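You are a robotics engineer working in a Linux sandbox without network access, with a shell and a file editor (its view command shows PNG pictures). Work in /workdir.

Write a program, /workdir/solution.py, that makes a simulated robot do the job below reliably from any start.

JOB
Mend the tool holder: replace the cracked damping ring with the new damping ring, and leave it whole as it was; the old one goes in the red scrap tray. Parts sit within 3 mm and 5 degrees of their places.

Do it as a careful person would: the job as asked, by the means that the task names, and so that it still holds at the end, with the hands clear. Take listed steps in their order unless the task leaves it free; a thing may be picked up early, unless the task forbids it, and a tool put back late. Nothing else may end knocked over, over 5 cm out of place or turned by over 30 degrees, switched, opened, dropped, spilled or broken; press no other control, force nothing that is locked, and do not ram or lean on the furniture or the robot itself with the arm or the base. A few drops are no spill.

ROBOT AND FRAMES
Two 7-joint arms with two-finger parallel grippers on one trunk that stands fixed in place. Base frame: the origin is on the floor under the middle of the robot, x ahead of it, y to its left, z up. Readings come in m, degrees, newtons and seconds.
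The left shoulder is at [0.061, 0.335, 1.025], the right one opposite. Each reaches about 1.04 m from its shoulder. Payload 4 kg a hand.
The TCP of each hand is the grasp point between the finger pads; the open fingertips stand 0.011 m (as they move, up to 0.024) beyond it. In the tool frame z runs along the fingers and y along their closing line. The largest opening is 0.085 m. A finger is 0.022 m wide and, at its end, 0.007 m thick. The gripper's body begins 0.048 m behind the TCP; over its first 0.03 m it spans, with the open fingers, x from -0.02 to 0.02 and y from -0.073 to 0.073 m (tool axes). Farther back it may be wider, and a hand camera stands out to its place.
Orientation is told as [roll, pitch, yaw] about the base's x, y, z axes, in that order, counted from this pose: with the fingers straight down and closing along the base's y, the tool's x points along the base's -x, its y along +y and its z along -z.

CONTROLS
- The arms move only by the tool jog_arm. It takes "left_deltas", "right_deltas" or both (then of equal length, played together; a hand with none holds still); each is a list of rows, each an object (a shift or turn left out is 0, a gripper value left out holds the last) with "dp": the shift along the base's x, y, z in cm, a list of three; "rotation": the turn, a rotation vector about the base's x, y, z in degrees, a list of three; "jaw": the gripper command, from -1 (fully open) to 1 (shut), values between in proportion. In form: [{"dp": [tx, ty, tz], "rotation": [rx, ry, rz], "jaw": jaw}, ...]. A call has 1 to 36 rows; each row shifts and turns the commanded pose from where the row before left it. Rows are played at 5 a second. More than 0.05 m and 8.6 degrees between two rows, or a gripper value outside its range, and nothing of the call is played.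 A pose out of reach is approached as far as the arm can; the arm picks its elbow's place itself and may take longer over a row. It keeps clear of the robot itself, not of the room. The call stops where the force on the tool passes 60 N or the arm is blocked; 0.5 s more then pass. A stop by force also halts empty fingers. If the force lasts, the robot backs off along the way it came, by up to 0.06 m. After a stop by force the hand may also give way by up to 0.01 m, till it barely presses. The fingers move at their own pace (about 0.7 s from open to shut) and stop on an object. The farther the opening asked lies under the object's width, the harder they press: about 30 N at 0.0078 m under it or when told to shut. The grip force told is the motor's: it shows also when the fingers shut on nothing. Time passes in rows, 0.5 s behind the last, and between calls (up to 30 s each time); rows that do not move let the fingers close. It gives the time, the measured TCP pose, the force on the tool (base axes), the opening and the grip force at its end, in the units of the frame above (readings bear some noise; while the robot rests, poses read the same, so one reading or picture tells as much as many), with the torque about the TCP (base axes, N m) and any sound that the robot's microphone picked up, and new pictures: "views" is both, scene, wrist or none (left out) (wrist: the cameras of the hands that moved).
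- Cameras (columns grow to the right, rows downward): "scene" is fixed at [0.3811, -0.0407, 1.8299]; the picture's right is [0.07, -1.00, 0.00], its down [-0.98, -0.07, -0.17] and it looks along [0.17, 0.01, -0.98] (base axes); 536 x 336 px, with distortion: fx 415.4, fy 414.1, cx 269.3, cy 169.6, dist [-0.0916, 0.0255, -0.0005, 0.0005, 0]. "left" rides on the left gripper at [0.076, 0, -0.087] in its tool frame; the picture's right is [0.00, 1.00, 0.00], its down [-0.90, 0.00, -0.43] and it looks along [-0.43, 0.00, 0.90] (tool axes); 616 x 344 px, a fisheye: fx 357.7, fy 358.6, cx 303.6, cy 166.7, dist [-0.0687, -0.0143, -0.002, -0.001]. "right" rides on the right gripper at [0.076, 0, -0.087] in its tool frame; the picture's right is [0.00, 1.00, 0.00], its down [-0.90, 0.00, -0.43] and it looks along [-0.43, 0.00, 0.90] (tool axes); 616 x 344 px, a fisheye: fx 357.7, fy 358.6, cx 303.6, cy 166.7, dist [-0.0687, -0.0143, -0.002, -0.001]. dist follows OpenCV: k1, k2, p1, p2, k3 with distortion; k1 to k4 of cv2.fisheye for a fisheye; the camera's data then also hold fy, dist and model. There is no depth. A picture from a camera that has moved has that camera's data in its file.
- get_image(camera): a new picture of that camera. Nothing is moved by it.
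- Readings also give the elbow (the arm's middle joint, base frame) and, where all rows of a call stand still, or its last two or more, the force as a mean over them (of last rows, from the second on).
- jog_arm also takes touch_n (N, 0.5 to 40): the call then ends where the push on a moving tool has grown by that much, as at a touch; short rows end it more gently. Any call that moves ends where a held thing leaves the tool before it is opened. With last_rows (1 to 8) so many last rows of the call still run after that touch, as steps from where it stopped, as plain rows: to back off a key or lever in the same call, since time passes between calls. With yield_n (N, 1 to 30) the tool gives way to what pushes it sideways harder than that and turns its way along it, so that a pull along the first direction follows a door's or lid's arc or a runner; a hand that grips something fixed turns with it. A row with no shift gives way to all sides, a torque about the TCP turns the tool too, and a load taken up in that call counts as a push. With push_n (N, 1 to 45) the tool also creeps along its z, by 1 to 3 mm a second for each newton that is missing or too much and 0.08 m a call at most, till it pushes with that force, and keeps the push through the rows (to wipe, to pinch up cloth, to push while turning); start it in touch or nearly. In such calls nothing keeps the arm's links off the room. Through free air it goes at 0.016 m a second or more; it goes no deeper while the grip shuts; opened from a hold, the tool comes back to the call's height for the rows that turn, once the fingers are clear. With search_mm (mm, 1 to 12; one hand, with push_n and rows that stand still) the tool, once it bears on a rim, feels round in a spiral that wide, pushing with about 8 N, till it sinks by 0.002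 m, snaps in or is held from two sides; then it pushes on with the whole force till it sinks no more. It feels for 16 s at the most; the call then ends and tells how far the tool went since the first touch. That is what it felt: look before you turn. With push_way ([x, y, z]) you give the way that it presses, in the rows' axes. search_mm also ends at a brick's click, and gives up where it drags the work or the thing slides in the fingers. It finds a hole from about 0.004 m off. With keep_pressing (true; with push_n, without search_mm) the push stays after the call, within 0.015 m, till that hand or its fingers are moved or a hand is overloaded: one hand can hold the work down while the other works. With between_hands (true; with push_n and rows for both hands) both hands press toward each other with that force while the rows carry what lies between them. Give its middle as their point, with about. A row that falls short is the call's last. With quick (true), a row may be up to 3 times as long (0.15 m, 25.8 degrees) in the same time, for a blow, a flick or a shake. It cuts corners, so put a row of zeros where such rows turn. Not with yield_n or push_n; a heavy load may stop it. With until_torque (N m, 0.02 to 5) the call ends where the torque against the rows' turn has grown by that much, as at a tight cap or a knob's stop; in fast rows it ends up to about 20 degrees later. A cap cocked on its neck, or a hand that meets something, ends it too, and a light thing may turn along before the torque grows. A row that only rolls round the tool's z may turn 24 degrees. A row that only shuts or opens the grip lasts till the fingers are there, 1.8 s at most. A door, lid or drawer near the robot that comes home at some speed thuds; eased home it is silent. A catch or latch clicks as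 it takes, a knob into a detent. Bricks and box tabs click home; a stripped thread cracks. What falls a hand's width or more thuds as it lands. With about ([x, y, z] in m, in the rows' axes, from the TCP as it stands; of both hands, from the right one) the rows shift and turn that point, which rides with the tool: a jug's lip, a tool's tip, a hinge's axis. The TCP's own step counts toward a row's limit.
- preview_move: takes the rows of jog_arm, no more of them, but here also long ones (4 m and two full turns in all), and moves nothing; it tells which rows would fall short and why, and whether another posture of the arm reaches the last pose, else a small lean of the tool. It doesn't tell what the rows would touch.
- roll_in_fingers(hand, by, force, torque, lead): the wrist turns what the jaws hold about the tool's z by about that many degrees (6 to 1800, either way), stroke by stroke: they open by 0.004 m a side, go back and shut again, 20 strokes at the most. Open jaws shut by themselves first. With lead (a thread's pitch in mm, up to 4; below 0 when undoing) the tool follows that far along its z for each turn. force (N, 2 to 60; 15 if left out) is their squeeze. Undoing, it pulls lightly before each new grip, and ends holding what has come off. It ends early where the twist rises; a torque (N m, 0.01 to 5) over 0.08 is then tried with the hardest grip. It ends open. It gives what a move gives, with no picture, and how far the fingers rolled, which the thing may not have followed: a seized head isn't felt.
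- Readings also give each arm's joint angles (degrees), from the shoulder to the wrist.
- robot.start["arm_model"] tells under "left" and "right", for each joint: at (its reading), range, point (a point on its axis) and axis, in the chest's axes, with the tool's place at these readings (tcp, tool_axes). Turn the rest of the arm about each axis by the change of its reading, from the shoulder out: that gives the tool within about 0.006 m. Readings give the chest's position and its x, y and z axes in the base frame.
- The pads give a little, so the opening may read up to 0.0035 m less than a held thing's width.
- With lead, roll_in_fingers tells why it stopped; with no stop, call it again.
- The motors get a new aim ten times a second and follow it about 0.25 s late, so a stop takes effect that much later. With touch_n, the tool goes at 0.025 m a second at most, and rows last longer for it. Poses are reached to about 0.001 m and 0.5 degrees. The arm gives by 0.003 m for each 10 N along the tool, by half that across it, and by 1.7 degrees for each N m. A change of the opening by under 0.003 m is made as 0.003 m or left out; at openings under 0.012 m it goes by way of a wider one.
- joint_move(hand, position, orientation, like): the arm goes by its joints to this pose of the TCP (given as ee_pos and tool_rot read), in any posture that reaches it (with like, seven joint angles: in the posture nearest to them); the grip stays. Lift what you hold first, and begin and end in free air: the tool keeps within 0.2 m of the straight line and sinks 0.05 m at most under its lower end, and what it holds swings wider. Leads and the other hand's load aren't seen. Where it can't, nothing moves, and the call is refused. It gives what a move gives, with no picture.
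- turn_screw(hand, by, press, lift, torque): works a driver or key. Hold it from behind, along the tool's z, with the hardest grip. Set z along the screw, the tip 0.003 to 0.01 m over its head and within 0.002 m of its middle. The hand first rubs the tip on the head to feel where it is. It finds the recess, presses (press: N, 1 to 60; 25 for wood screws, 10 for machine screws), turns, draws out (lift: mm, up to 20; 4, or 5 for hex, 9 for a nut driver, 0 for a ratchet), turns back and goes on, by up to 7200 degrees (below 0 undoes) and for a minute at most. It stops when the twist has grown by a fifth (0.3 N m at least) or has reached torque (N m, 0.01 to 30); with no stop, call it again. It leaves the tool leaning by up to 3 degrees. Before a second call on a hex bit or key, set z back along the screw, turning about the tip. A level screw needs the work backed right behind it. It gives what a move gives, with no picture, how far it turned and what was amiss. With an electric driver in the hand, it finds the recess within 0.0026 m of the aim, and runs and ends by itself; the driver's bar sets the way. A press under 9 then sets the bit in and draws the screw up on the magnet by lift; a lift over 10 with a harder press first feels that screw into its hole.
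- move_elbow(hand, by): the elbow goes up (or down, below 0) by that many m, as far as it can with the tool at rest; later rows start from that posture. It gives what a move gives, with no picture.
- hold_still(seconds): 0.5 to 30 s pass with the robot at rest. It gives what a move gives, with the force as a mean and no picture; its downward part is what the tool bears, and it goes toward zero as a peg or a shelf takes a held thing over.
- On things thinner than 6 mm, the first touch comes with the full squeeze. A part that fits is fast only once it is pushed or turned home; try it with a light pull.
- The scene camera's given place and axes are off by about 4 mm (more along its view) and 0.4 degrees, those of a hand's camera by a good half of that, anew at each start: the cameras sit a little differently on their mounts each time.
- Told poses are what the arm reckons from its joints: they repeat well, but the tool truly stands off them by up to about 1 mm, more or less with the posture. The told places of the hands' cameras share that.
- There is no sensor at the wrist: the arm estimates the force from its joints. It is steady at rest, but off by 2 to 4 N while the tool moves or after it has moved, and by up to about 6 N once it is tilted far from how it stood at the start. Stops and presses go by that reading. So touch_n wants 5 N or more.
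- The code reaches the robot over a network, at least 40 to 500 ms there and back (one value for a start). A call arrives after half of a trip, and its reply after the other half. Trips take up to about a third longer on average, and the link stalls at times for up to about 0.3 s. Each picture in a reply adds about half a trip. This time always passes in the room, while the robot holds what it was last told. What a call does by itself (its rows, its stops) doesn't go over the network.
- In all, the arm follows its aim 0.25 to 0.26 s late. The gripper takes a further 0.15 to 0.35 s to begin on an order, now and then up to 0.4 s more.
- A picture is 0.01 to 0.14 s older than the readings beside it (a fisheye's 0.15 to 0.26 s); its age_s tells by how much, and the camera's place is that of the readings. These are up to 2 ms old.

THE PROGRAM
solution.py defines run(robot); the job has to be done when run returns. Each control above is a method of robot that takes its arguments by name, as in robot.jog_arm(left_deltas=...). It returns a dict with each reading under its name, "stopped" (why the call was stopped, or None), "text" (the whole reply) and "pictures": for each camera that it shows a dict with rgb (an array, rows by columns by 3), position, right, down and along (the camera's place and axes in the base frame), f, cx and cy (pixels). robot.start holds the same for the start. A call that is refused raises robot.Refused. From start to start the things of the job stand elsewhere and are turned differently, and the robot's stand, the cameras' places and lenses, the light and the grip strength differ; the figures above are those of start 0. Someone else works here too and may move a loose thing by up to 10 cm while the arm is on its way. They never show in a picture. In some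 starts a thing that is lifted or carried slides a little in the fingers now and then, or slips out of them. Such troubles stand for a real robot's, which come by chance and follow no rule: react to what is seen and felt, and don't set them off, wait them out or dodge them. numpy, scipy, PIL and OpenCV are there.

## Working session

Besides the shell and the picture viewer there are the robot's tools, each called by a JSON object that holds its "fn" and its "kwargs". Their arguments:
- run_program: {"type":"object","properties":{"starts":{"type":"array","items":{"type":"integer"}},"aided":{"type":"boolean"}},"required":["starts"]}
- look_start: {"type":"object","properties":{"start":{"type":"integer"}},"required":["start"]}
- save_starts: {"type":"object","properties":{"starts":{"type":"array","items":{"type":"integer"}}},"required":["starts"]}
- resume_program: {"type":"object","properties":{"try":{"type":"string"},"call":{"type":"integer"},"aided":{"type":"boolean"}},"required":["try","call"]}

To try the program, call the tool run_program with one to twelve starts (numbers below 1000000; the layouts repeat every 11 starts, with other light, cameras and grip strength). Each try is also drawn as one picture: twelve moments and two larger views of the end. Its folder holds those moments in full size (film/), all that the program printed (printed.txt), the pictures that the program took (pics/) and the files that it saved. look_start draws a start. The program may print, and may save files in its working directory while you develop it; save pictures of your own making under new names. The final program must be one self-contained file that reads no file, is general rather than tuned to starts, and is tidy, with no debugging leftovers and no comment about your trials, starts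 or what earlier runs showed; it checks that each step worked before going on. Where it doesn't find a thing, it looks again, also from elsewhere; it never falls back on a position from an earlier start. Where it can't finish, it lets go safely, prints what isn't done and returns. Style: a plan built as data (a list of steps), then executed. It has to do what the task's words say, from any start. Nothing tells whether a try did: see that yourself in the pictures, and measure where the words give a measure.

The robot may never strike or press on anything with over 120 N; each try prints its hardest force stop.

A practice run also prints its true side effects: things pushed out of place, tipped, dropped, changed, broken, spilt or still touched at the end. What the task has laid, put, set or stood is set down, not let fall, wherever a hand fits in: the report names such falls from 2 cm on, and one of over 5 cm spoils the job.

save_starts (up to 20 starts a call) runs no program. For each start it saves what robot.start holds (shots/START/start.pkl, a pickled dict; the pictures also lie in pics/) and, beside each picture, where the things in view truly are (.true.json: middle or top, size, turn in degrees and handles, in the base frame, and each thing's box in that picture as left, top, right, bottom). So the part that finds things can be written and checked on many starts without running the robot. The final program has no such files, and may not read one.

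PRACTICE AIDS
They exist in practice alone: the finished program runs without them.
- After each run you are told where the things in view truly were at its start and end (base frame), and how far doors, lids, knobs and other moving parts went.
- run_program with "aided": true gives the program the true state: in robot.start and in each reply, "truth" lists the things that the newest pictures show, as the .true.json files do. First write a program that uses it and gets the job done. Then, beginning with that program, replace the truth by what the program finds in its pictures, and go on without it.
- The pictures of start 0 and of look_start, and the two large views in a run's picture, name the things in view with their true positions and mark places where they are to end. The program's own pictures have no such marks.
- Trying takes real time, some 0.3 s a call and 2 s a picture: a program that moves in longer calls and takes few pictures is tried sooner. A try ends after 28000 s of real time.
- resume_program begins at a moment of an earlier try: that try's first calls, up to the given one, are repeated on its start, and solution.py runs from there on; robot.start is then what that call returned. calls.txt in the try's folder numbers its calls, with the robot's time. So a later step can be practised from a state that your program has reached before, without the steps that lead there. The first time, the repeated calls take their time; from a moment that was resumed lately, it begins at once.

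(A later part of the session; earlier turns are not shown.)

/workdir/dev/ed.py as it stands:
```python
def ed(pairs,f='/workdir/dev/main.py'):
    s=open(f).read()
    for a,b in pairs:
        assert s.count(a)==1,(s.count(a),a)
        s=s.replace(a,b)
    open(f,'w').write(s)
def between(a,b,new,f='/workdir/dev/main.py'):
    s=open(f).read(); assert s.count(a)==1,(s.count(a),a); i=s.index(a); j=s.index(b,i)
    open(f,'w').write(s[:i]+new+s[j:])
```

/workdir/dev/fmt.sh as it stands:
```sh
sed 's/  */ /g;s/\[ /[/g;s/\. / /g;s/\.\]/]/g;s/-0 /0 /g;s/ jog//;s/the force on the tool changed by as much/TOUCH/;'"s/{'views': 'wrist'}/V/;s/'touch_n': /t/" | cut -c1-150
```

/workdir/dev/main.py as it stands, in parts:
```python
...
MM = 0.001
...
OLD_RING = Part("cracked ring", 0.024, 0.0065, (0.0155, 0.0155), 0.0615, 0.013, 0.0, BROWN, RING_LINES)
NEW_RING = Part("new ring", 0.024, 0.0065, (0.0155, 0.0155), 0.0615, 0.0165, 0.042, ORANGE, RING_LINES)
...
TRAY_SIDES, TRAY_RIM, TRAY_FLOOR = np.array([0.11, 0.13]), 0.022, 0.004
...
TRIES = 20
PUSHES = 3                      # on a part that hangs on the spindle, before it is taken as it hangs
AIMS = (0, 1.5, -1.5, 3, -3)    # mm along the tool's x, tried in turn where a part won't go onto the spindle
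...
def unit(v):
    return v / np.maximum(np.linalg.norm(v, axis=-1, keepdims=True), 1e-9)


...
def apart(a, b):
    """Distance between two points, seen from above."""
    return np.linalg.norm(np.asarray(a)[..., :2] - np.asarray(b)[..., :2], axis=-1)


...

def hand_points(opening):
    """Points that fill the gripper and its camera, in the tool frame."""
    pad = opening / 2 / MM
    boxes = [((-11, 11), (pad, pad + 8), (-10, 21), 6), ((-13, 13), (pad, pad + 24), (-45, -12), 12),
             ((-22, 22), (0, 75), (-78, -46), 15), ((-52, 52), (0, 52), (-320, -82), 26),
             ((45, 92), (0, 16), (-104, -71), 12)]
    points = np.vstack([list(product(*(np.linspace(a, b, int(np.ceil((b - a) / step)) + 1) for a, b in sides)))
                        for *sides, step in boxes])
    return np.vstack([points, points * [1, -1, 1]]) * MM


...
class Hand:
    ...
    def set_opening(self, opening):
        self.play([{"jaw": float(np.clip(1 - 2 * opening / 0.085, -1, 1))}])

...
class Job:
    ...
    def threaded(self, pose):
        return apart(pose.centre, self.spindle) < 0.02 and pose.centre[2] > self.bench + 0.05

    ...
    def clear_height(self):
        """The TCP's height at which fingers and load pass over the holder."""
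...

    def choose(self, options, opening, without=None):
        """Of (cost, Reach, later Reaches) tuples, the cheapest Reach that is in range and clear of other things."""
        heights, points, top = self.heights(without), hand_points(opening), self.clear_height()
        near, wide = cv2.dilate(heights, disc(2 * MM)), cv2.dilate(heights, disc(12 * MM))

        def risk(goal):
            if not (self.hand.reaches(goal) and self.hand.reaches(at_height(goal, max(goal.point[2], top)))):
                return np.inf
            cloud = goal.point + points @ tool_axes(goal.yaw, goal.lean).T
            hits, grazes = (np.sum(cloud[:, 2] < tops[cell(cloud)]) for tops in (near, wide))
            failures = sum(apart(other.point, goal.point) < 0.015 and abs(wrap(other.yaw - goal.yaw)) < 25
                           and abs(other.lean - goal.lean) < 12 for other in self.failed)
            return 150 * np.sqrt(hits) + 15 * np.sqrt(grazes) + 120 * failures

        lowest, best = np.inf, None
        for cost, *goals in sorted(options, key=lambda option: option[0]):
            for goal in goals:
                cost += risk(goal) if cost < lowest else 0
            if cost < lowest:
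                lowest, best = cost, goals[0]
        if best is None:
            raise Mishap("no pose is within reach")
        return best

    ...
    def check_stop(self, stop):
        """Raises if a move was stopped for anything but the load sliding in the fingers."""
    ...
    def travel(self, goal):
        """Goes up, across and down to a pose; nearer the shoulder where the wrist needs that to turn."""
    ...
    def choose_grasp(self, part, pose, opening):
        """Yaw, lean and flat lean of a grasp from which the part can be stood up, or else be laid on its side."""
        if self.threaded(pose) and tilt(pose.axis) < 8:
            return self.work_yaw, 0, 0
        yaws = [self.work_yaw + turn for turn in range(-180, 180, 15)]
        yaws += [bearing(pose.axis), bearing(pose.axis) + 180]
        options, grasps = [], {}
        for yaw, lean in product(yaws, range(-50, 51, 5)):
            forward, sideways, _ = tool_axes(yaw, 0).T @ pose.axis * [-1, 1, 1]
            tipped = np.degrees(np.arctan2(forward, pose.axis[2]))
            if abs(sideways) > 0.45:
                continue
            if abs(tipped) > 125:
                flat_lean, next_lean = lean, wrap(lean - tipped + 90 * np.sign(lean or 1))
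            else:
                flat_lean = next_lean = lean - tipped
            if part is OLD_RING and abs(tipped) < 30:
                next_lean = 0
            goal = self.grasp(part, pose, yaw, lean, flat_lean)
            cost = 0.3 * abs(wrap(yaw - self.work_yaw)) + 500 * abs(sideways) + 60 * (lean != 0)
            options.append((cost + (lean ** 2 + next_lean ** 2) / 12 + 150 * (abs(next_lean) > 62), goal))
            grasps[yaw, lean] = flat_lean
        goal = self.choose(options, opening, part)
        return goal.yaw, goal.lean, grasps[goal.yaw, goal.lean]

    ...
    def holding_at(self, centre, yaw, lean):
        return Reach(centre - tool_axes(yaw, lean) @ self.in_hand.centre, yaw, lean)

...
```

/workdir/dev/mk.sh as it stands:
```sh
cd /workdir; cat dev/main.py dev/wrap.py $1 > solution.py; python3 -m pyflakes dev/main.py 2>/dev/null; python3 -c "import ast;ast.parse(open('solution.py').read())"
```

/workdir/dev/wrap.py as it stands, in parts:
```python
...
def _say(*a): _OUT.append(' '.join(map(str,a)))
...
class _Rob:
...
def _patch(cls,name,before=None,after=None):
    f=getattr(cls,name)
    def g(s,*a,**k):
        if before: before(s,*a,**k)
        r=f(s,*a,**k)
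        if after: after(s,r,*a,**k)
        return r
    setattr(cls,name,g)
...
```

{"fn": "run_program", "kwargs": {"starts": [2001,2002,2003,2004], "aided": true}}

```text
start 2001: the program ran to its end; ended at 336 s after 165 calls; force stops 0; side effects: holder ring worn on the floor; holder ring worn was dropped, not set down; picture: runs/047_start2001/film.png
truly, at the start (base frame, m): new damping ring middle [0.485, -0.112, 0.857], turned -103.0 degrees; locking sleeve middle [0.62, 0.04, 0.936], turned -90.0 degrees; dust cap middle [0.62, 0.04, 0.964], turned -90.0 degrees; cracked damping ring middle [0.62, 0.04, 0.912], turned -90.0 degrees; scrap tray top [0.56, 0.175, 0.854], turned -90.0 degrees; face gear middle [0.655, -0.21, 0.857], turned -90.0 degrees; scorched armature middle [0.57, -0.4, 0.871], turned -90.0 degrees; grease brush middle [0.495, -0.42, 0.858], turned -90.0 degrees; new armature middle [0.645, -0.4, 0.871], turned -90.0 degrees; red scrap tray middle [0.56, 0.175, 0.861], turned -90.0 degrees; ball bearing started in its seat middle [0.775, -0.25, 0.872], slid to 0.0 (shut 0.0, open 0.006); motor end shield middle [0.775, -0.25, 0.86], turned -90.0 degrees
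truly, at the end (base frame, m): new damping ring middle [0.485, -0.112, 0.857], turned -103.0 degrees; locking sleeve middle [0.562, -0.062, 0.868], turned -90.0 degrees; dust cap middle [0.688, 0.161, 0.86], turned -91.0 degrees; cracked damping ring middle [0.409, 0.2, 0.007], turned 80.0 degrees; scrap tray top [0.56, 0.175, 0.854], turned -90.0 degrees; face gear middle [0.655, -0.21, 0.857], turned -90.0 degrees; ball bearing started in its seat middle [0.775, -0.25, 0.872], slid to 0.0 (shut 0.0, open 0.006); red scrap tray middle [0.56, 0.175, 0.861], turned -90.0 degrees; motor end shield middle [0.775, -0.25, 0.86], turned -90.0 degrees; press ram middle [0.94, -0.17, 1.042], slid to 0.0 (shut 0.0, open 0.032); new armature middle [0.645, -0.4, 0.871], turned -90.0 degrees; scorched armature middle [0.57, -0.4, 0.871], turned -90.0 degrees; grease brush middle [0.495, -0.42, 0.858], turned -90.0 degrees
truly, parts that move: ball bearing started in its seat slides from 0 (shut) to 6 (open) mm: 0 at the start, 0 to 0 on the way, 0 at the end; press ram slides from 0 (shut) to 32 (open) mm: 0 at the start, 0 to 0 on the way, 0 at the end; crank gear in the case turns from 0 (shut) to 360 (open) degrees: -0 at the start, -0 to -0 on the way, -0 at the end; fuse test key slides from 0 (shut) to 2 (open) mm: -0 at the start, -0 to -0 on the way, -0 at the end; armature tester switch turns from -9 (shut) to 9 (open) degrees: -9 at the start, -9 to -9 on the way, -9 at the end
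152s   the cracked ring slipped out; trying again
328s Stopped: the cracked ring is nowhere to be seen. Not done: put the cracked ring in the scrap tray; fit the new ring; fit the locking sleeve; fit the dust cap; press the dust cap home; see that the cracked ring is still in the tray.

start 2002: the program ran to its end; ended at 366 s after 176 calls; force stops 0; side effects: holder ring worn is still touched; holder ring worn was dropped, not set down; picture: runs/047_start2002/film.png
truly, at the start (base frame, m): new damping ring middle [0.699, -0.165, 0.857], turned 135.0 degrees; locking sleeve middle [0.62, -0.06, 0.936], turned -90.0 degrees; dust cap middle [0.62, -0.06, 0.964], turned -90.0 degrees; cracked damping ring middle [0.62, -0.06, 0.912], turned -90.0 degrees; scrap tray top [0.56, 0.075, 0.854], turned -90.0 degrees; red scrap tray middle [0.56, 0.075, 0.861], turned -90.0 degrees
truly, at the end (base frame, m): new damping ring middle [0.699, -0.165, 0.857], turned 135.0 degrees; locking sleeve middle [0.638, -0.176, 0.868], turned -90.0 degrees; dust cap middle [0.575, -0.175, 0.86], turned -90.0 degrees; cracked damping ring middle [0.108, 0.035, 0.147], turned -100.0 degrees; scrap tray top [0.56, 0.075, 0.854], turned -90.0 degrees; face gear middle [0.655, -0.31, 0.857], turned -90.0 degrees; ball bearing started in its seat middle [0.775, -0.35, 0.872], slid to 0.0 (shut 0.0, open 0.006); motor end shield middle [0.775, -0.35, 0.86], turned -90.0 degrees; press ram middle [0.94, -0.27, 1.042], slid to 0.0 (shut 0.0, open 0.032); new armature middle [0.645, -0.5, 0.871], turned -90.0 degrees; scorched armature middle [0.57, -0.5, 0.871], turned -90.0 degrees; red scrap tray middle [0.56, 0.075, 0.861], turned -90.0 degrees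; grease brush middle [0.495, -0.52, 0.858], turned -90.0 degrees; press lever middle [1.007, -0.32, 1.176], turned to -0.0 degrees (shut 0.0, open 140.0); fuse test key middle [0.771, -0.556, 0.88], slid to -0.0 (shut 0.0, open 0.002)
truly, parts that move: ball bearing started in its seat slides from 0 (shut) to 6 (open) mm: 0 at the start, 0 to 0 on the way, 0 at the end; press ram slides from 0 (shut) to 32 (open) mm: 0 at the start, 0 to 0 on the way, 0 at the end; fuse test key slides from 0 (shut) to 2 (open) mm: -0 at the start, -0 to -0 on the way, -0 at the end; press lever turns from 0 (shut) to 140 (open) degrees: -0 at the start, -0 to -0 on the way, -0 at the end; armature tester switch turns from -9 (shut) to 9 (open) degrees: -9 at the start, -9 to -9 on the way, -9 at the end; crank gear in the case turns from 0 (shut) to 360 (open) degrees: -0 at the start, -0 to -0 on the way, -0 at the end
166s   the cracked ring slipped out; trying again
354s Stopped: the cracked ring is nowhere to be seen. Not done: put the cracked ring in the scrap tray; fit the new ring; fit the locking sleeve; fit the dust cap; press the dust cap home; see that the cracked ring is still in the tray.

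start 2003: the program ran to its end; ended at 677 s after 429 calls; force stops 0; side effects: scrap tray was pushed out of place; holder ring worn was dropped, not set down; scrap tray was dropped, not set down; picture: runs/047_start2003/film.png
truly, at the start (base frame, m): new damping ring middle [0.607, 0.001, 0.857], turned -71.0 degrees; locking sleeve middle [0.52, -0.01, 0.936], turned -90.0 degrees; dust cap middle [0.52, -0.01, 0.964], turned -90.0 degrees; cracked damping ring middle [0.52, -0.01, 0.912], turned -90.0 degrees; scrap tray top [0.46, 0.125, 0.854], turned -90.0 degrees; red scrap tray middle [0.46, 0.125, 0.861], turned -90.0 degrees; face gear middle [0.555, -0.26, 0.857], turned -90.0 degrees
truly, at the end (base frame, m): new damping ring middle [0.607, 0.001, 0.857], turned -71.0 degrees; locking sleeve middle [0.574, 0.063, 0.868], turned -90.0 degrees; dust cap middle [0.501, -0.137, 0.86], turned -90.0 degrees; cracked damping ring middle [0.626, -0.226, 0.856], turned -24.0 degrees; scrap tray top [0.446, 0.009, 0.88], turned -35.0 degrees; grease brush middle [0.395, -0.47, 0.858], turned -90.0 degrees; scorched armature middle [0.47, -0.45, 0.871], turned -90.0 degrees; face gear middle [0.555, -0.26, 0.857], turned -90.0 degrees; new armature middle [0.545, -0.45, 0.871], turned -90.0 degrees; red scrap tray middle [0.443, 0.011, 0.886], turned -35.0 degrees
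truly, parts that move: ball bearing started in its seat slides from 0 (shut) to 6 (open) mm: 0 at the start, 0 to 0 on the way, 0 at the end; press ram slides from 0 (shut) to 32 (open) mm: 0 at the start, 0 to 0 on the way, 0 at the end; fuse test key slides from 0 (shut) to 2 (open) mm: -0 at the start, -0 to -0 on the way, -0 at the end; armature tester switch turns from -9 (shut) to 9 (open) degrees: -9 at the start, -9 to -9 on the way, -9 at the end
153s   the cracked ring slipped out; trying again
203s   the fingers missed the cracked ring; trying again
269s   the cracked ring slipped out; trying again
330s   the tray is out of sight; trying again
356s   the tray is out of sight; trying again
382s   the tray is out of sight; trying again
408s   the tray is out of sight; trying again
435s   the tray is out of sight; trying again
461s   the tray is out of sight; trying again
488s   the tray is out of sight; trying again
514s   the tray is out of sight; trying again
541s   the tray is out of sight; trying again
545s   a pose is out of reach; trying again
550s   a pose is out of reach; trying again
554s   a pose is out of reach; trying again
558s   a pose is out of reach; trying again
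589s   the tray is out of sight; trying again
616s   the tray is out of sight; trying again
647s   the tray is out of sight; trying again
674s   the tray is out of sight; trying again
674s Stopped: the cracked ring isn't in its place after 20 tries. Not done: put the cracked ring in the scrap tray; fit the new ring; fit the locking sleeve; fit the dust cap; press the dust cap home; see that the cracked ring is still in the tray.

start 2004: the program ran to its end; ended at 878 s after 496 calls; force stops 0; side effects: none; picture: runs/047_start2004/film.png
truly, at the start (base frame, m): new damping ring middle [0.545, -0.438, 0.857], turned -149.0 degrees; locking sleeve middle [0.431, -0.445, 0.936], turned -135.0 degrees; dust cap middle [0.431, -0.445, 0.964], turned -135.0 degrees; cracked damping ring middle [0.431, -0.445, 0.912], turned -135.0 degrees; scrap tray top [0.484, -0.307, 0.854], turned -135.0 degrees; red scrap tray middle [0.484, -0.307, 0.861], turned -135.0 degrees
truly, at the end (base frame, m): new damping ring middle [0.431, -0.446, 0.911], turned -123.0 degrees; locking sleeve middle [0.431, -0.445, 0.936], turned -150.0 degrees; dust cap middle [0.431, -0.445, 0.964], turned -134.0 degrees; cracked damping ring middle [0.486, -0.306, 0.86], turned 174.0 degrees; scrap tray top [0.485, -0.307, 0.854], turned -135.0 degrees; red scrap tray middle [0.485, -0.307, 0.861], turned -135.0 degrees; face gear middle [0.279, -0.647, 0.857], turned -135.0 degrees
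truly, parts that move: press ram slides from 0 (shut) to 32 (open) mm: 0 at the start, 0 to 0 on the way, 0 at the end; ball bearing started in its seat slides from 0 (shut) to 6 (open) mm: 0 at the start, 0 to 0 on the way, 0 at the end; press lever turns from 0 (shut) to 140 (open) degrees: -0 at the start, -0 to -0 on the way, -0 at the end; fuse test key slides from 0 (shut) to 2 (open) mm: -0 at the start, -0 to -0 on the way, -0 at the end; armature tester switch turns from -9 (shut) to 9 (open) degrees: -9 at the start, -9 to -9 on the way, -9 at the end
157s   the cracked ring slipped out; trying again
219s   the cracked ring slipped out; trying again
377s   the fingers missed the new ring; trying again
427s   the new ring slipped out; trying again
470s   the new ring slipped out; trying again
520s   the new ring slipped out; trying again
634s   the new ring slipped out; trying again
684s   the new ring slipped out; trying again
876s The holder is mended and the cracked ring is in the scrap tray.
```

```bash
cd /workdir && cp dev/main_v044.py solution.py; for s in 2001 2002; do grep -A9 -m1 FAULT runs/047_start$s/log.txt | sh dev/fmt.sh | cut -c1-120; done; echo; awk '/FAULT/{f=1} f' runs/047_start2003/log.txt | sed -n 1,90p | sh dev/fmt.sh | cut -c1-130
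```

```text
!! FAULT cracked ring [-4.4 0.1 0 ]
 71 149.9 [613.8 39.7 998.9] [0 0 152] F [1 0 -2] w 58.9 gf 0.1 
 T cracked damping ring [0.302, 0.015, 0.451] yaw -151.0 tilt 70
 72 151.4 [613.8 39.7 998.9] [0 0 152] F [1 0 -2] w 58.9 gf 0.1 thud 
 T cracked damping ring [0.409, 0.2, 0.007] yaw 80.0 tilt 0
 73 152.4 [613.8 39.7 998.9] [0 0 152] F [1 0 -2] w 64.8 gf 0.1 
!! the cracked ring slipped out; trying again
 74 153.4 [613.6 39.9 1015.3] [0 0 152] F [-2 0 -4] w 64.8 gf 0.0 
 75 154.7 [614.6 38.9 1014.6] [0 0 152] F [-3 1 -2] w 64.8 gf 0.2 
 76 155.7 [613.5 40 1009.3] [0 0 152] F [-2 0 -1] w 64.8 gf 0.0 
!! FAULT cracked ring [-6.6 4 0 ]
 75 163.1 [613.4 -55.9 997.6] [0 0 -153] F [-1 0 0] w 58.4 gf 0.1 
 T cracked damping ring [0.503, 0.009, 0.874] yaw -13.0 tilt 87
 76 164.6 [613.4 -55.9 997.5] [0 0 -153] F [-1 0 0] w 58.4 gf 0.0 thud, thud 
 T cracked damping ring [0.105, 0.035, 0.152] yaw -99.0 tilt 16
 77 165.9 [613.3 -55.9 997.5] [0 0 -153] F [-1 0 0] w 64.8 gf 0.0 
 T cracked damping ring [0.108, 0.035, 0.147] yaw -100.0 tilt 0
!! the cracked ring slipped out; trying again
 78 167.0 [613.3 -56.1 1013.9] [0 0 -153] F [-1 -1 0] w 64.8 gf 0.0 
 79 168.4 [613.8 -55.1 1014.1] [0 0 -153] F [-1 -1 -0] w 64.4 gf 0.0 

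!! FAULT cracked ring [-3.6 3 0 ]
 71 150.3 [515.2 -8 1002 ] [0 0 -144] F [0 0 0] w 58.3 gf 0.1 thud 
 T cracked damping ring [0.437, 0.062, 0.874] yaw 134.0 tilt 144
 72 151.7 [515.2 -8 1002 ] [0 0 -144] F [0 0 0] w 58.3 gf 0.1 
 T cracked damping ring [0.439, 0.062, 0.872] yaw 138.0 tilt 130
 73 152.9 [515.2 -8 1002 ] [0 0 -144] F [0 0 0] w 64.5 gf 0.0 
!! the cracked ring slipped out; trying again
 74 153.8 [515.3 -8.4 1014.8] [0 0 -144] F [0 0 -1] w 64.5 gf 0.0 
 75 155.1 [515.5 -8.3 1014.9] [0 0 -144] F [-1 0 -1] w 64.5 gf 0.0 
 76 156.2 [515.9 -8.1 1009 ] [0 0 -145] F [0 0 1] w 64.5 gf 0.0 
 77 157.2 [515.9 -8 1009.2] [0 0 -145] F [0 0 1] w 64.5 gf 0.1 V 
 SEARCH cracked ring 1 3.12@439,62,873/51 3.12@439,62,873/51 2.87@440,61,875/126 2.35@439,63,872/61
 78 162.3 [515.3 -7.2 1014.7] [0 0 -145] F [0 0 -1] w 64.5 gf 0.1 
 79 166.0 [438.9 61.3 1014.3] [0 0 -42] F [0 0 -0] w 64.5 gf 0.0 
 80 167.1 [439.2 61.4 1009.3] [0 0 -42] F [-1 0 0] w 64.5 gf 0.1 
 81 168.1 [439.2 61.4 1009.3] [0 0 -42] F [-1 0 0] w 64.5 gf 0.1 V 
 82 169.2 [439.1 61.5 1014.3] [0 0 -42] F [-1 0 -1] w 64.5 gf 0.0 
 83 172.7 [439 61.9 1016 ] [0 0 -132] F [-1 0 -0] w 64.5 gf 0.1 
 84 173.8 [439.8 61.3 1007.9] [0 0 -132] F [0 0 1] w 64.5 gf 0.0 
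 85 174.8 [439.8 61.2 1008.2] [0 0 -132] F [0 0 1] w 64.5 gf 0.0 V 
 SEARCH cracked ring 2 2.45@438,61,871/49 2.45@438,61,871/49 2.45@438,61,871/49 2.45@438,61,872/49
 INSPECT cracked ring [438.1 61 871.4] tilt 49 dir -90 ERR [-0.9 -1 -0.6] ttilt 130
 86 184.0 [431.2 101 1008.3] [0 0 -145] F [-1 0 0] w 64.5 gf 0.1 
 87 185.0 [431.2 100.9 1008.4] [0 0 -145] F [-1 0 -0] w 64.5 gf 0.1 V 
 TRAY [460 123.7] [112.5 130 ] [0.46, 0.125, 0.861]
== take cracked ring
 88 186.2 [431.2 100.9 1008.3] [0 0 -145] F [-1 0 -0] w 64.5 gf 0.1 
 89 190.0 [438 60.6 1003.3] [0 20 -55] F [0 0 0] w 64.5 gf 0.1 
 90 191.6 [438.6 60 937.3] [0 20 -55] F [-1 1 -0] w 64.5 gf 0.0 
 91 192.7 [438.8 59.8 937.7] [0 20 -55] F [-1 0 -0] w 64.5 gf 0.0 V 
 REC cracked ring [2.78] [437.7 61.5 875.1] tilt 50 dir -90 ERR [-1.3 -0.5 3.1] ttilt 130
 92 194.3 [438.6 59.9 937.6] [0 20 -55] F [-1 0 1] w 64.5 gf 0.0 
 93 196.9 [438.6 60.7 887.4] [0 20 -55] F [-1 0 1] w 64.5 gf 0.0 {t9} 
 94 198.8 [439 62.4 897.7] [0 20 -54] F [-1 -1 16] w 0.0 gf 26.7 
 T cracked damping ring [0.466, 0.027, 0.862] yaw -84.0 tilt 13
 T red scrap tray [0.469, 0.109, 0.861] yaw -103.0 tilt 0
 95 200.2 [439 62.4 897.7] [0 20 -54] F [-1 -1 15] w 0.0 gf 27.2 
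 96 202.9 [438.5 62.2 898.2] [0 20 -54] F [-1 0 -1] w 66.0 gf 0.1 
!! the fingers missed the cracked ring; trying again
 97 204.9 [438.6 60.6 991.4] [0 20 -55] F [0 0 -0] w 66.0 gf 0.0 
 98 205.8 [438.9 60.2 1002.4] [0 20 -55] F [0 0 -1] w 66.0 gf 0.1 
 99 209.7 [437.7 62 1007.9] [0 0 -144] F [0 0 -0] w 66.0 gf 0.0 
100 210.7 [437.8 61.9 1008 ] [0 0 -144] F [0 0 -0] w 66.0 gf 0.1 V 
 SEARCH cracked ring 1 3.85@465,25,858/3 3.84@465,25,859/3 3.84@465,25,859/5 3.83@465,25,859/4
101 219.4 [465.5 25.5 1007.1] [0 0 -34] F [0 0 2] w 66.0 gf 0.1 
102 220.5 [465.3 25.6 1007.3] [0 0 -34] F [0 0 1] w 66.0 gf 0.0 V 
103 224.1 [465.7 25.6 1008.9] [0 0 -124] F [-1 0 0] w 66.0 gf 0.0 
104 225.1 [465.8 25.5 1008.7] [0 0 -123] F [-1 0 1] w 66.0 gf 0.1 V 
 SEARCH cracked ring 2 3.94@465,26,860/7 3.93@465,26,860/7 3.93@465,26,860/7 3.93@465,26,860/7
 INSPECT cracked ring [465 25.5 857 ] tilt 0 dir 0 ERR [-1 -1.5 -5 ] ttilt 13
105 235.9 [430.3 103.6 1008.4] [0 0 -145] F [0 0 1] w 66.0 gf 0.0 
106 237.0 [430.6 103.3 1008.6] [0 0 -145] F [0 0 1] w 66.0 gf 0.1 V 
 TRAY [469.1 107.7] [112.8 132.8] [0.469, 0.109, 0.861]
== take cracked ring
107 238.4 [430.6 103.3 1008.5] [0 0 -145] F [0 0 1] w 66.0 gf 0.0 
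108 241.8 [454 30.7 1002.9] [0 30 155] F [1 0 1] w 66.0 gf 0.0 
109 243.4 [453.3 30.3 925.6] [0 30 156] F [0 1 2] w 66.0 gf 0.1 
110 244.4 [453.4 30.4 925.7] [0 30 156] F [0 1 2] w 66.0 gf 0.0 V 
 REC cracked ring [3.49] [465.2 26.6 862.1] tilt 2 dir 178 ERR [-0.8 -0.4 0.1] ttilt 13
111 245.9 [454.2 31.2 925.9] [0 30 156] F [1 0 2] w 66.0 gf 0.1 
112 248.6 [453.6 31.4 875.8] [0 30 155] F [1 -1 2] w 66.0 gf 0.0 {t9} 
113 254.2 [453.5 38.8 879.5] [-1 30 156] F [1 7 5] w 32.3 gf 36.7 
 T cracked damping ring [0.467, 0.03, 0.862] yaw -85.0 tilt 15
 T red scrap tray [0.463, 0.101, 0.862] yaw -101.0 tilt 1
114 255.6 [453.4 38.8 879.5] [-1 30 156] F [1 7 5] w 32.3 gf 37.3 
115 257.0 [451.4 37.9 886.2] [0 29 156] F [1 9 -4] w 32.3 gf 36.6 
 T cracked damping ring [0.465, 0.03, 0.869] yaw -85.0 tilt 14
 T red scrap tray [0.46, 0.101, 0.868] yaw -101.0 tilt 1
116 258.1 [452.8 33.9 891.2] [0 30 156] F [0 3 -1] w 30.4 gf 36.8 
 T cracked damping ring [0.467, 0.026, 0.873] yaw -86.0 tilt 17
 T red scrap tray [0.474, 0.097, 0.872] yaw -113.0 tilt 3
117 260.5 [453.8 31.4 1014.4] [0 30 155] F [0 0 -1] w 29.9 gf 36.1 
 T cracked damping ring [0.467, 0.023, 0.996] yaw -85.0 tilt 17
 T red scrap tray [0.477, 0.094, 0.994] yaw -115.0 tilt 2
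118 263.9 [515.2 -8.1 1012.3] [0 0 -145] F [-1 0 -2] w 29.9 gf 36.9 
 T cracked damping ring [0.519, -0.007, 0.989] yaw -23.0 tilt 13
 T red scrap tray [0.464, 0.038, 0.998] yaw -55.0 tilt 28
119 264.9 [514.7 -8.1 1011.8] [0 0 -145] F [-1 0 -2] w 29.9 gf 37.0 
!! FAULT cracked ring [2.9 0.5 0 ]
120 266.3 [514.7 -7.8 1012.3] [0 0 -145] F [0 -1 -0] w 58.1 gf 0.1 
 T cracked damping ring [0.61, -0.184, 0.874] yaw 59.0 tilt 93
 T red scrap tray [0.443, 0.011, 0.886] yaw -35.0 tilt 29
121 267.8 [514.7 -7.7 1012.3] [0 0 -145] F [0 0 -0] w 58.1 gf 0.2 
 T cracked damping ring [0.626, -0.226, 0.856] yaw -24.0 tilt 180
122 269.0 [514.7 -7.8 1012.3] [0 0 -145] F [0 -1 -0] w 64.0 gf 0.1 
!! the cracked ring slipped out; trying again
123 269.8 [514.6 -8.2 1015.2] [0 0 -145] F [0 0 -1] w 64.0 gf 0.0 
124 271.1 [522.9 -10.3 1014.4] [0 0 -144] F [-1 0 1] w 64.0 gf 0.0 
125 272.3 [522.8 -9.8 1009.2] [0 0 -145] F [0 0 -0] w 64.0 gf 0.1 
126 273.4 [522.8 -9.8 1009.3] [0 0 -145] F [1 0 -0] w 64.0 gf 0.0 V 
```

```bash
cd /workdir && awk '/== fit new/{f=1} /== fit lock/{f=0} f' runs/047_start2004/log.txt | sh dev/fmt.sh | grep -E "T new|==|!!|INSP|HELD|t[0-9]+}|left the|push" | cut -c1-125 | sed -n 1,75p
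```

```text
== fit new ring
== take new ring
164 372.6 [547.2 -437.4 872.9] [0 0 163] F [1 2 0] w 67.3 gf 0.0 {t9} 
 T new damping ring [0.586, -0.511, 0.857] yaw -143.0 tilt 0
!! the fingers missed the new ring; trying again
 INSPECT new ring [587.6 -510.4 857.1] tilt 0 dir 0 ERR [1.6 0.6 0.1] ttilt 0
== take new ring
180 412.4 [586.9 -510.6 873 ] [0 0 163] F [0 2 0] w 66.3 gf 0.1 {t9} 
 T new damping ring [0.587, -0.51, 0.868] yaw -142.0 tilt 0
 T new damping ring [0.587, -0.51, 0.995] yaw -142.0 tilt 0
 T new damping ring [0.43, -0.444, 0.994] yaw -142.0 tilt 0
 T new damping ring [0.43, -0.444, 0.989] yaw -142.0 tilt 0
!! FAULT new ring [-1.4 1.5 0 ]
 T new damping ring [0.431, -0.444, 0.955] yaw -137.0 tilt 13
!! the new ring slipped out; trying again
 INSPECT new ring [431.5 -444.4 954.9] tilt 12 dir 117 ERR [0.5 -0.4 0.9] ttilt 13
== take new ring
204 459.9 [432.8 -446.3 969.8] [0 0 118] F [-2 1 2] w 67.3 gf 0.1 {t9} 
 T new damping ring [0.432, -0.444, 0.966] yaw -138.0 tilt 13
208 466.7 [432.9 -446.2 1011.3] [0 0 118] F [-1 2 -0] w 42.5 gf 0.1 the held thing left the tool; the comman 
 T new damping ring [0.431, -0.447, 0.956] yaw -152.0 tilt 13
 T new damping ring [0.431, -0.447, 0.954] yaw -151.0 tilt 13
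!! the new ring slipped out; trying again
 INSPECT new ring [432.3 -446.7 954.5] tilt 14 dir -95 ERR [1.3 0.3 0.5] ttilt 13
== take new ring
225 504.6 [432.1 -443.4 970.8] [0 0 85] F [-2 2 1] w 64.5 gf 0.1 {t9} 
 T new damping ring [0.433, -0.447, 0.966] yaw -151.0 tilt 13
 T new damping ring [0.432, -0.447, 0.998] yaw -151.0 tilt 13
 T new damping ring [0.429, -0.446, 0.997] yaw -74.0 tilt 13
 T new damping ring [0.427, -0.446, 0.985] yaw -74.0 tilt 13
!! FAULT new ring [-4.3 0.2 0 ]
 T new damping ring [0.345, -0.449, 0.865] yaw -143.0 tilt 159
 T new damping ring [0.347, -0.449, 0.861] yaw -141.0 tilt 169
!! the new ring slipped out; trying again
 INSPECT new ring [348.1 -448.1 861.1] tilt 7 dir -169 ERR [1.1 0.9 0.1] ttilt 169
== take new ring
252 562.2 [344.8 -446.2 876.6] [0 10 148] F [-1 1 1] w 66.7 gf 0.1 {t9} 
 T new damping ring [0.347, -0.447, 0.861] yaw -140.0 tilt 170
 T new damping ring [0.347, -0.447, 0.873] yaw -140.0 tilt 170
 T new damping ring [0.346, -0.447, 0.998] yaw -140.0 tilt 170
 HELD new ring [4.2, 4.2] [-1.8 0 18.6] lean 6 [346 -447.1 995.1] tilt 9 dir -150 ERR [-1 -0.1 -2.9] ttilt 170
 T new damping ring [0.347, -0.447, 1.001] yaw -140.0 tilt 170
 T new damping ring [0.434, -0.446, 1.001] yaw -126.0 tilt 172
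 T new damping ring [0.432, -0.446, 1.0] yaw -126.0 tilt 172
 HELD new ring [4.23, 4.23] [-1.7 0 18.6] lean 6 [431.9 -445.6 997.7] tilt 8 dir -105 ERR [-1.1 0.4 -2.3] ttilt 172
 T new damping ring [0.433, -0.446, 0.985] yaw -126.0 tilt 171
 HELD new ring [4.14, 4.13] [-0.8 0 17.5] lean 5 [432.8 -445.9 984.7] tilt 8 dir -112 ERR [-0.2 0.1 -1.3] ttilt 172
 T new damping ring [0.432, -0.445, 0.98] yaw -126.0 tilt 172
268 589.5 [433.1 -446.5 932.5] [0 5 163] F [0 2 5] w 48.7 gf 15.4 {t12} 
 T new damping ring [0.432, -0.445, 0.952] yaw -126.0 tilt 170
269 590.4 [433.4 -446.3 929.4] [0 5 163] F [2 1 3] w 49.6 gf 14.8 {t12} 
 INSPECT new ring [432.9 -445.6 952.4] tilt 7 dir -24 ERR [0.9 0.4 1.4] ttilt 171
== take new ring
280 623.9 [433.1 -444.7 968.1] [0 0 163] F [-1 3 -1] w 66.7 gf 0.0 {t9} 
 T new damping ring [0.432, -0.444, 0.963] yaw -125.0 tilt 171
284 631.5 [432.9 -444.7 1014 ] [0 0 163] F [-1 3 -1] w 42.5 gf 0.1 the held thing left the tool; the comman thud 
 T new damping ring [0.422, -0.39, 0.868] yaw -15.0 tilt 149
 T new damping ring [0.426, -0.389, 0.865] yaw -19.0 tilt 156
!! the new ring slipped out; trying again
 INSPECT new ring [427 -388.7 866.3] tilt 25 dir 93 ERR [1 0.3 1.3] ttilt 156
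== take new ring
303 675.4 [427.2 -379.9 878.9] [0 30 93] F [-2 3 -1] w 64.5 gf 0.0 {t9} 
305 677.7 [427.1 -379.6 879.1] [0 30 93] F [-2 3 -1] w 43.7 gf 2.6 the held thing left the tool; the comman 
 T new damping ring [0.429, -0.388, 0.864] yaw -22.0 tilt 162
!! the new ring slipped out; trying again
 INSPECT new ring [429.8 -387.3 863.5] tilt 12 dir 69 ERR [0.8 0.7 0.5] ttilt 162
== take new ring
321 721.8 [429.8 -384.7 879.3] [0 -10 -92] F [-2 1 0] w 64.8 gf 0.1 {t9} 
 T new damping ring [0.43, -0.388, 0.874] yaw -20.0 tilt 168
 T new damping ring [0.43, -0.388, 0.999] yaw -20.0 tilt 168
 HELD new ring [4.42, 4.41] [0.8 0 16.1] lean 0 [429.9 -386.7 1000 ] tilt 12 dir 90 ERR [-0.1 1.3 1 ] ttilt 168
 T new damping ring [0.431, -0.444, 0.999] yaw -125.0 tilt 177
 T new damping ring [0.431, -0.445, 0.996] yaw -126.0 tilt 177
 HELD new ring [4.23, 4.23] [0.3 0 18.2] lean 4 [431.8 -445.4 995.2] tilt 4 dir -4 ERR [0.8 -0.4 -0.8] ttilt 177
 T new damping ring [0.432, -0.446, 0.985] yaw -126.0 tilt 178
```

```bash
cd /workdir && cat > tmp/e.py <<'E'
import sys; sys.path.insert(0,'/workdir/dev')
from ed import *
ed([
("PUSHES = 3 ","PUSHES = 5 "),
('''def hand_points(opening):
    """Points that fill the gripper and its camera, in the tool frame."""
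    pad = opening / 2 / MM
    boxes = [((-11, 11), (pad, pad + 8), (-10, 21), 6),''','''def hand_points(opening, stroke=0.0):
    """Points that fill the gripper and its camera, and the way of fingers shutting by `stroke`, in the tool frame."""
    pad = opening / 2 / MM
    boxes = [((-11, 11), (pad - stroke / 2 / MM, pad + 8), (-10, 21), 6),'''),
("def choose(self, options, opening, without=None):","def choose(self, options, opening, without=None, stroke=0.0):"),
("hand_points(opening), self.clear_height()","hand_points(opening, stroke), self.clear_height()"),
("        goal = self.choose(options, opening, part)\n","        goal = self.choose(options, opening, part, 0 if self.threaded(pose) else opening - max(part.grip, 0.028))\n"),
])
E
python3 tmp/e.py; grep -n "boxes = " -A3 dev/main.py; cat > dev/f5.py <<'E'
_left={OLD_RING:3,NEW_RING:2}
def _drop(j,*a):
    p=j.held
    if not _left.get(p): return
    _left[p]-=1; g=_F['rng']
    c,s=np.cos(j.tray.angle),np.sin(j.tray.angle); R=np.array([[c,-s],[s,c]])
    while True:
        k=g.integers(2); sg=g.choice([-1,1]); loc=g.uniform(-1,1,2)*TRAY_SIDES/2*0.8; d=g.uniform(-0.016,0.016)
        loc[k]=sg*(TRAY_SIDES[k]/2+d); xy=j.tray.centre+R@loc
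        if apart(xy,j.spindle)<0.135 and (j.spindle-xy)@unit(j.spindle)<0.11: break
    goal=j.choose([(abs(t)*0.1,j.holding_at(np.array([*xy,j.bench+TRAY_RIM+p.half+0.008]),j.work_yaw+t,0)) for t in range(-90,91,15)],0.058,p)
    j.travel(goal)
    _say('!! FAULT',p.name,xy*1000,'%.0f'%(d*1000))
    j.hand.set_opening(0.058); j.check_stop('left the tool')
_patch(Job,'put_in_tray',_drop); _patch(Job,'put_on_spindle',_drop)
E
sh dev/mk.sh dev/f5.py
```

```text
144:    boxes = [((-11, 11), (pad - stroke / 2 / MM, pad + 8), (-10, 21), 6), ((-13, 13), (pad, pad + 24), (-45, -12), 12),
145-             ((-22, 22), (0, 75), (-78, -46), 15), ((-52, 52), (0, 52), (-320, -82), 26),
146-             ((45, 92), (0, 16), (-104, -71), 12)]
147-    points = np.vstack([list(product(*(np.linspace(a, b, int(np.ceil((b - a) / step)) + 1) for a, b in sides)))
```

{"fn": "run_program", "kwargs": {"starts": [2001,2002,2003,2004], "aided": true}}

```text
start 2001: the program ran to its end; ended at 993 s after 566 calls; force stops 0; side effects: none; picture: runs/048_start2001/film.png
truly, at the start (base frame, m): new damping ring middle [0.485, -0.112, 0.857], turned -103.0 degrees; locking sleeve middle [0.62, 0.04, 0.936], turned -90.0 degrees; dust cap middle [0.62, 0.04, 0.964], turned -90.0 degrees; cracked damping ring middle [0.62, 0.04, 0.912], turned -90.0 degrees; scrap tray top [0.56, 0.175, 0.854], turned -90.0 degrees; face gear middle [0.655, -0.21, 0.857], turned -90.0 degrees; scorched armature middle [0.57, -0.4, 0.871], turned -90.0 degrees; grease brush middle [0.495, -0.42, 0.858], turned -90.0 degrees; new armature middle [0.645, -0.4, 0.871], turned -90.0 degrees; red scrap tray middle [0.56, 0.175, 0.861], turned -90.0 degrees; ball bearing started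 in its seat middle [0.775, -0.25, 0.872], slid to 0.0 (shut 0.0, open 0.006); motor end shield middle [0.775, -0.25, 0.86], turned -90.0 degrees
truly, at the end (base frame, m): new damping ring middle [0.62, 0.04, 0.912], turned -108.0 degrees; locking sleeve middle [0.62, 0.04, 0.936], turned -80.0 degrees; dust cap middle [0.62, 0.04, 0.964], turned -90.0 degrees; cracked damping ring middle [0.566, 0.169, 0.86], turned -75.0 degrees; scrap tray top [0.564, 0.167, 0.854], turned -93.0 degrees; red scrap tray middle [0.564, 0.167, 0.861], turned -93.0 degrees; grease brush middle [0.495, -0.42, 0.858], turned -90.0 degrees
truly, parts that move: ball bearing started in its seat slides from 0 (shut) to 6 (open) mm: 0 at the start, 0 to 0 on the way, 0 at the end; press ram slides from 0 (shut) to 32 (open) mm: 0 at the start, 0 to 0 on the way, 0 at the end; crank gear in the case turns from 0 (shut) to 360 (open) degrees: -0 at the start, -0 to -0 on the way, -0 at the end; fuse test key slides from 0 (shut) to 2 (open) mm: -0 at the start, -0 to -0 on the way, -0 at the end
149s   the cracked ring slipped out; trying again
188s   the fingers met something; trying again
230s   the fingers met something; trying again
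290s   the cracked ring slipped out; trying again
345s   the cracked ring slipped out; trying again
443s   the new ring slipped out; trying again
483s   the new ring slipped out; trying again
521s   the fingers missed the new ring; trying again
575s   the new ring slipped out; trying again
616s   the new ring slipped out; trying again
660s   the new ring slipped out; trying again
698s   the fingers missed the new ring; trying again
742s   the new ring slipped out; trying again
866s   the locking sleeve slipped out; trying again
991s The holder is mended and the cracked ring is in the scrap tray.

start 2002: the program ran to its end; ended at 542 s after 327 calls; force stops 0; side effects: none; picture: runs/048_start2002/film.png
truly, at the start (base frame, m): new damping ring middle [0.699, -0.165, 0.857], turned 135.0 degrees; locking sleeve middle [0.62, -0.06, 0.936], turned -90.0 degrees; dust cap middle [0.62, -0.06, 0.964], turned -90.0 degrees; cracked damping ring middle [0.62, -0.06, 0.912], turned -90.0 degrees; scrap tray top [0.56, 0.075, 0.854], turned -90.0 degrees; red scrap tray middle [0.56, 0.075, 0.861], turned -90.0 degrees
truly, at the end (base frame, m): new damping ring middle [0.62, -0.06, 0.912], turned 60.0 degrees; locking sleeve middle [0.62, -0.06, 0.936], turned -90.0 degrees; dust cap middle [0.62, -0.06, 0.964], turned -89.0 degrees; cracked damping ring middle [0.56, 0.075, 0.86], turned 11.0 degrees; scrap tray top [0.56, 0.076, 0.854], turned -90.0 degrees; red scrap tray middle [0.56, 0.076, 0.861], turned -90.0 degrees; face gear middle [0.655, -0.31, 0.857], turned -90.0 degrees
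truly, parts that move: ball bearing started in its seat slides from 0 (shut) to 6 (open) mm: 0 at the start, 0 to 0 on the way, 0 at the end; press ram slides from 0 (shut) to 32 (open) mm: 0 at the start, 0 to 0 on the way, 0 at the end; fuse test key slides from 0 (shut) to 2 (open) mm: -0 at the start, -0 to -0 on the way, -0 at the end; press lever turns from 0 (shut) to 140 (open) degrees: -0 at the start, -0 to -0 on the way, -0 at the end; armature tester switch turns from -9 (shut) to 9 (open) degrees: -9 at the start, -9 to -9 on the way, -9 at the end
165s   the cracked ring slipped out; trying again
224s   the cracked ring slipped out; trying again
271s   no pose is within reach; trying again
323s   the new ring slipped out; trying again
365s   no pose is within reach; trying again
540s The holder is mended and the cracked ring is in the scrap tray.

start 2003: the program ran to its end; ended at 465 s after 234 calls; force stops 0; side effects: scrap tray was pushed out of place; scrap tray was dropped, not set down; picture: runs/048_start2003/film.png
truly, at the start (base frame, m): new damping ring middle [0.607, 0.001, 0.857], turned -71.0 degrees; locking sleeve middle [0.52, -0.01, 0.936], turned -90.0 degrees; dust cap middle [0.52, -0.01, 0.964], turned -90.0 degrees; cracked damping ring middle [0.52, -0.01, 0.912], turned -90.0 degrees; scrap tray top [0.46, 0.125, 0.854], turned -90.0 degrees; red scrap tray middle [0.46, 0.125, 0.861], turned -90.0 degrees; face gear middle [0.555, -0.26, 0.857], turned -90.0 degrees
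truly, at the end (base frame, m): new damping ring middle [0.607, 0.001, 0.857], turned -71.0 degrees; locking sleeve middle [0.575, 0.063, 0.868], turned -70.0 degrees; dust cap middle [0.501, -0.137, 0.86], turned -90.0 degrees; cracked damping ring middle [0.492, 0.061, 0.857], turned -8.0 degrees; scrap tray top [0.439, 0.055, 0.864], turned -40.0 degrees; face gear middle [0.555, -0.26, 0.857], turned -90.0 degrees; ball bearing started in its seat middle [0.675, -0.3, 0.872], slid to 0.0 (shut 0.0, open 0.006); motor end shield middle [0.675, -0.3, 0.86], turned -90.0 degrees; red scrap tray middle [0.438, 0.054, 0.87], turned -40.0 degrees; press ram middle [0.84, -0.22, 1.042], slid to 0.0 (shut 0.0, open 0.032); new armature middle [0.545, -0.45, 0.871], turned -90.0 degrees; scorched armature middle [0.47, -0.45, 0.871], turned -90.0 degrees; grease brush middle [0.395, -0.47, 0.858], turned -90.0 degrees; fuse test key middle [0.671, -0.506, 0.88], slid to -0.0 (shut 0.0, open 0.002); armature tester switch middle [0.779, -0.494, 0.885], turned to -9.0 degrees (shut -9.0, open 9.0)
truly, parts that move: ball bearing started in its seat slides from 0 (shut) to 6 (open) mm: 0 at the start, 0 to 0 on the way, 0 at the end; press ram slides from 0 (shut) to 32 (open) mm: 0 at the start, 0 to 0 on the way, 0 at the end; fuse test key slides from 0 (shut) to 2 (open) mm: -0 at the start, -0 to -0 on the way, -0 at the end; crank gear in the case turns from 0 (shut) to 360 (open) degrees: -0 at the start, -0 to -0 on the way, -0 at the end; armature tester switch turns from -9 (shut) to 9 (open) degrees: -9 at the start, -9 to -9 on the way, -9 at the end
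152s   the cracked ring slipped out; trying again
188s   the fingers met something; trying again
225s   the fingers met something; trying again
282s   the cracked ring slipped out; trying again
326s   the cracked ring slipped out; trying again
458s Stopped: the cracked ring is nowhere to be seen. Not done: put the cracked ring in the scrap tray; fit the new ring; fit the locking sleeve; fit the dust cap; press the dust cap home; see that the cracked ring is still in the tray.

start 2004: the program ran to its end; ended at 431 s after 210 calls; force stops 0; side effects: scrap tray tipped; scrap tray was pushed out of place; holder ring worn is still touched; picture: runs/048_start2004/film.png
truly, at the start (base frame, m): new damping ring middle [0.545, -0.438, 0.857], turned -149.0 degrees; locking sleeve middle [0.431, -0.445, 0.936], turned -135.0 degrees; dust cap middle [0.431, -0.445, 0.964], turned -135.0 degrees; cracked damping ring middle [0.431, -0.445, 0.912], turned -135.0 degrees; scrap tray top [0.484, -0.307, 0.854], turned -135.0 degrees; red scrap tray middle [0.484, -0.307, 0.861], turned -135.0 degrees
truly, at the end (base frame, m): new damping ring middle [0.613, -0.407, 0.857], turned -177.0 degrees; locking sleeve middle [0.385, -0.562, 0.868], turned -135.0 degrees; dust cap middle [0.499, -0.549, 0.86], turned -135.0 degrees; cracked damping ring middle [0.103, 0.033, 0.158], turned 50.0 degrees; scrap tray top [0.469, -0.435, 0.912], turned 123.0 degrees; red scrap tray middle [0.475, -0.431, 0.915], turned 123.0 degrees; press ram middle [0.509, -0.82, 1.042], slid to 0.0 (shut 0.0, open 0.032); face gear middle [0.279, -0.647, 0.857], turned -135.0 degrees; ball bearing started in its seat middle [0.336, -0.76, 0.872], slid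 to 0.0 (shut 0.0, open 0.006); motor end shield middle [0.336, -0.76, 0.86], turned -135.0 degrees; new armature middle [0.138, -0.774, 0.871], turned -135.0 degrees; scorched armature middle [0.085, -0.721, 0.871], turned -135.0 degrees
truly, parts that move: press ram slides from 0 (shut) to 32 (open) mm: 0 at the start, 0 to 0 on the way, 0 at the end; ball bearing started in its seat slides from 0 (shut) to 6 (open) mm: 0 at the start, 0 to 0 on the way, 0 at the end; press lever turns from 0 (shut) to 140 (open) degrees: -0 at the start, -0 to -0 on the way, -0 at the end; fuse test key slides from 0 (shut) to 2 (open) mm: -0 at the start, -0 to -0 on the way, -0 at the end; armature tester switch turns from -9 (shut) to 9 (open) degrees: -9 at the start, -9 to -9 on the way, -9 at the end
155s   the cracked ring slipped out; trying again
214s   the cracked ring slipped out; trying again
281s   the cracked ring slipped out; trying again
424s Stopped: the cracked ring is nowhere to be seen. Not done: put the cracked ring in the scrap tray; fit the new ring; fit the locking sleeve; fit the dust cap; press the dust cap home; see that the cracked ring is still in the tray.
```

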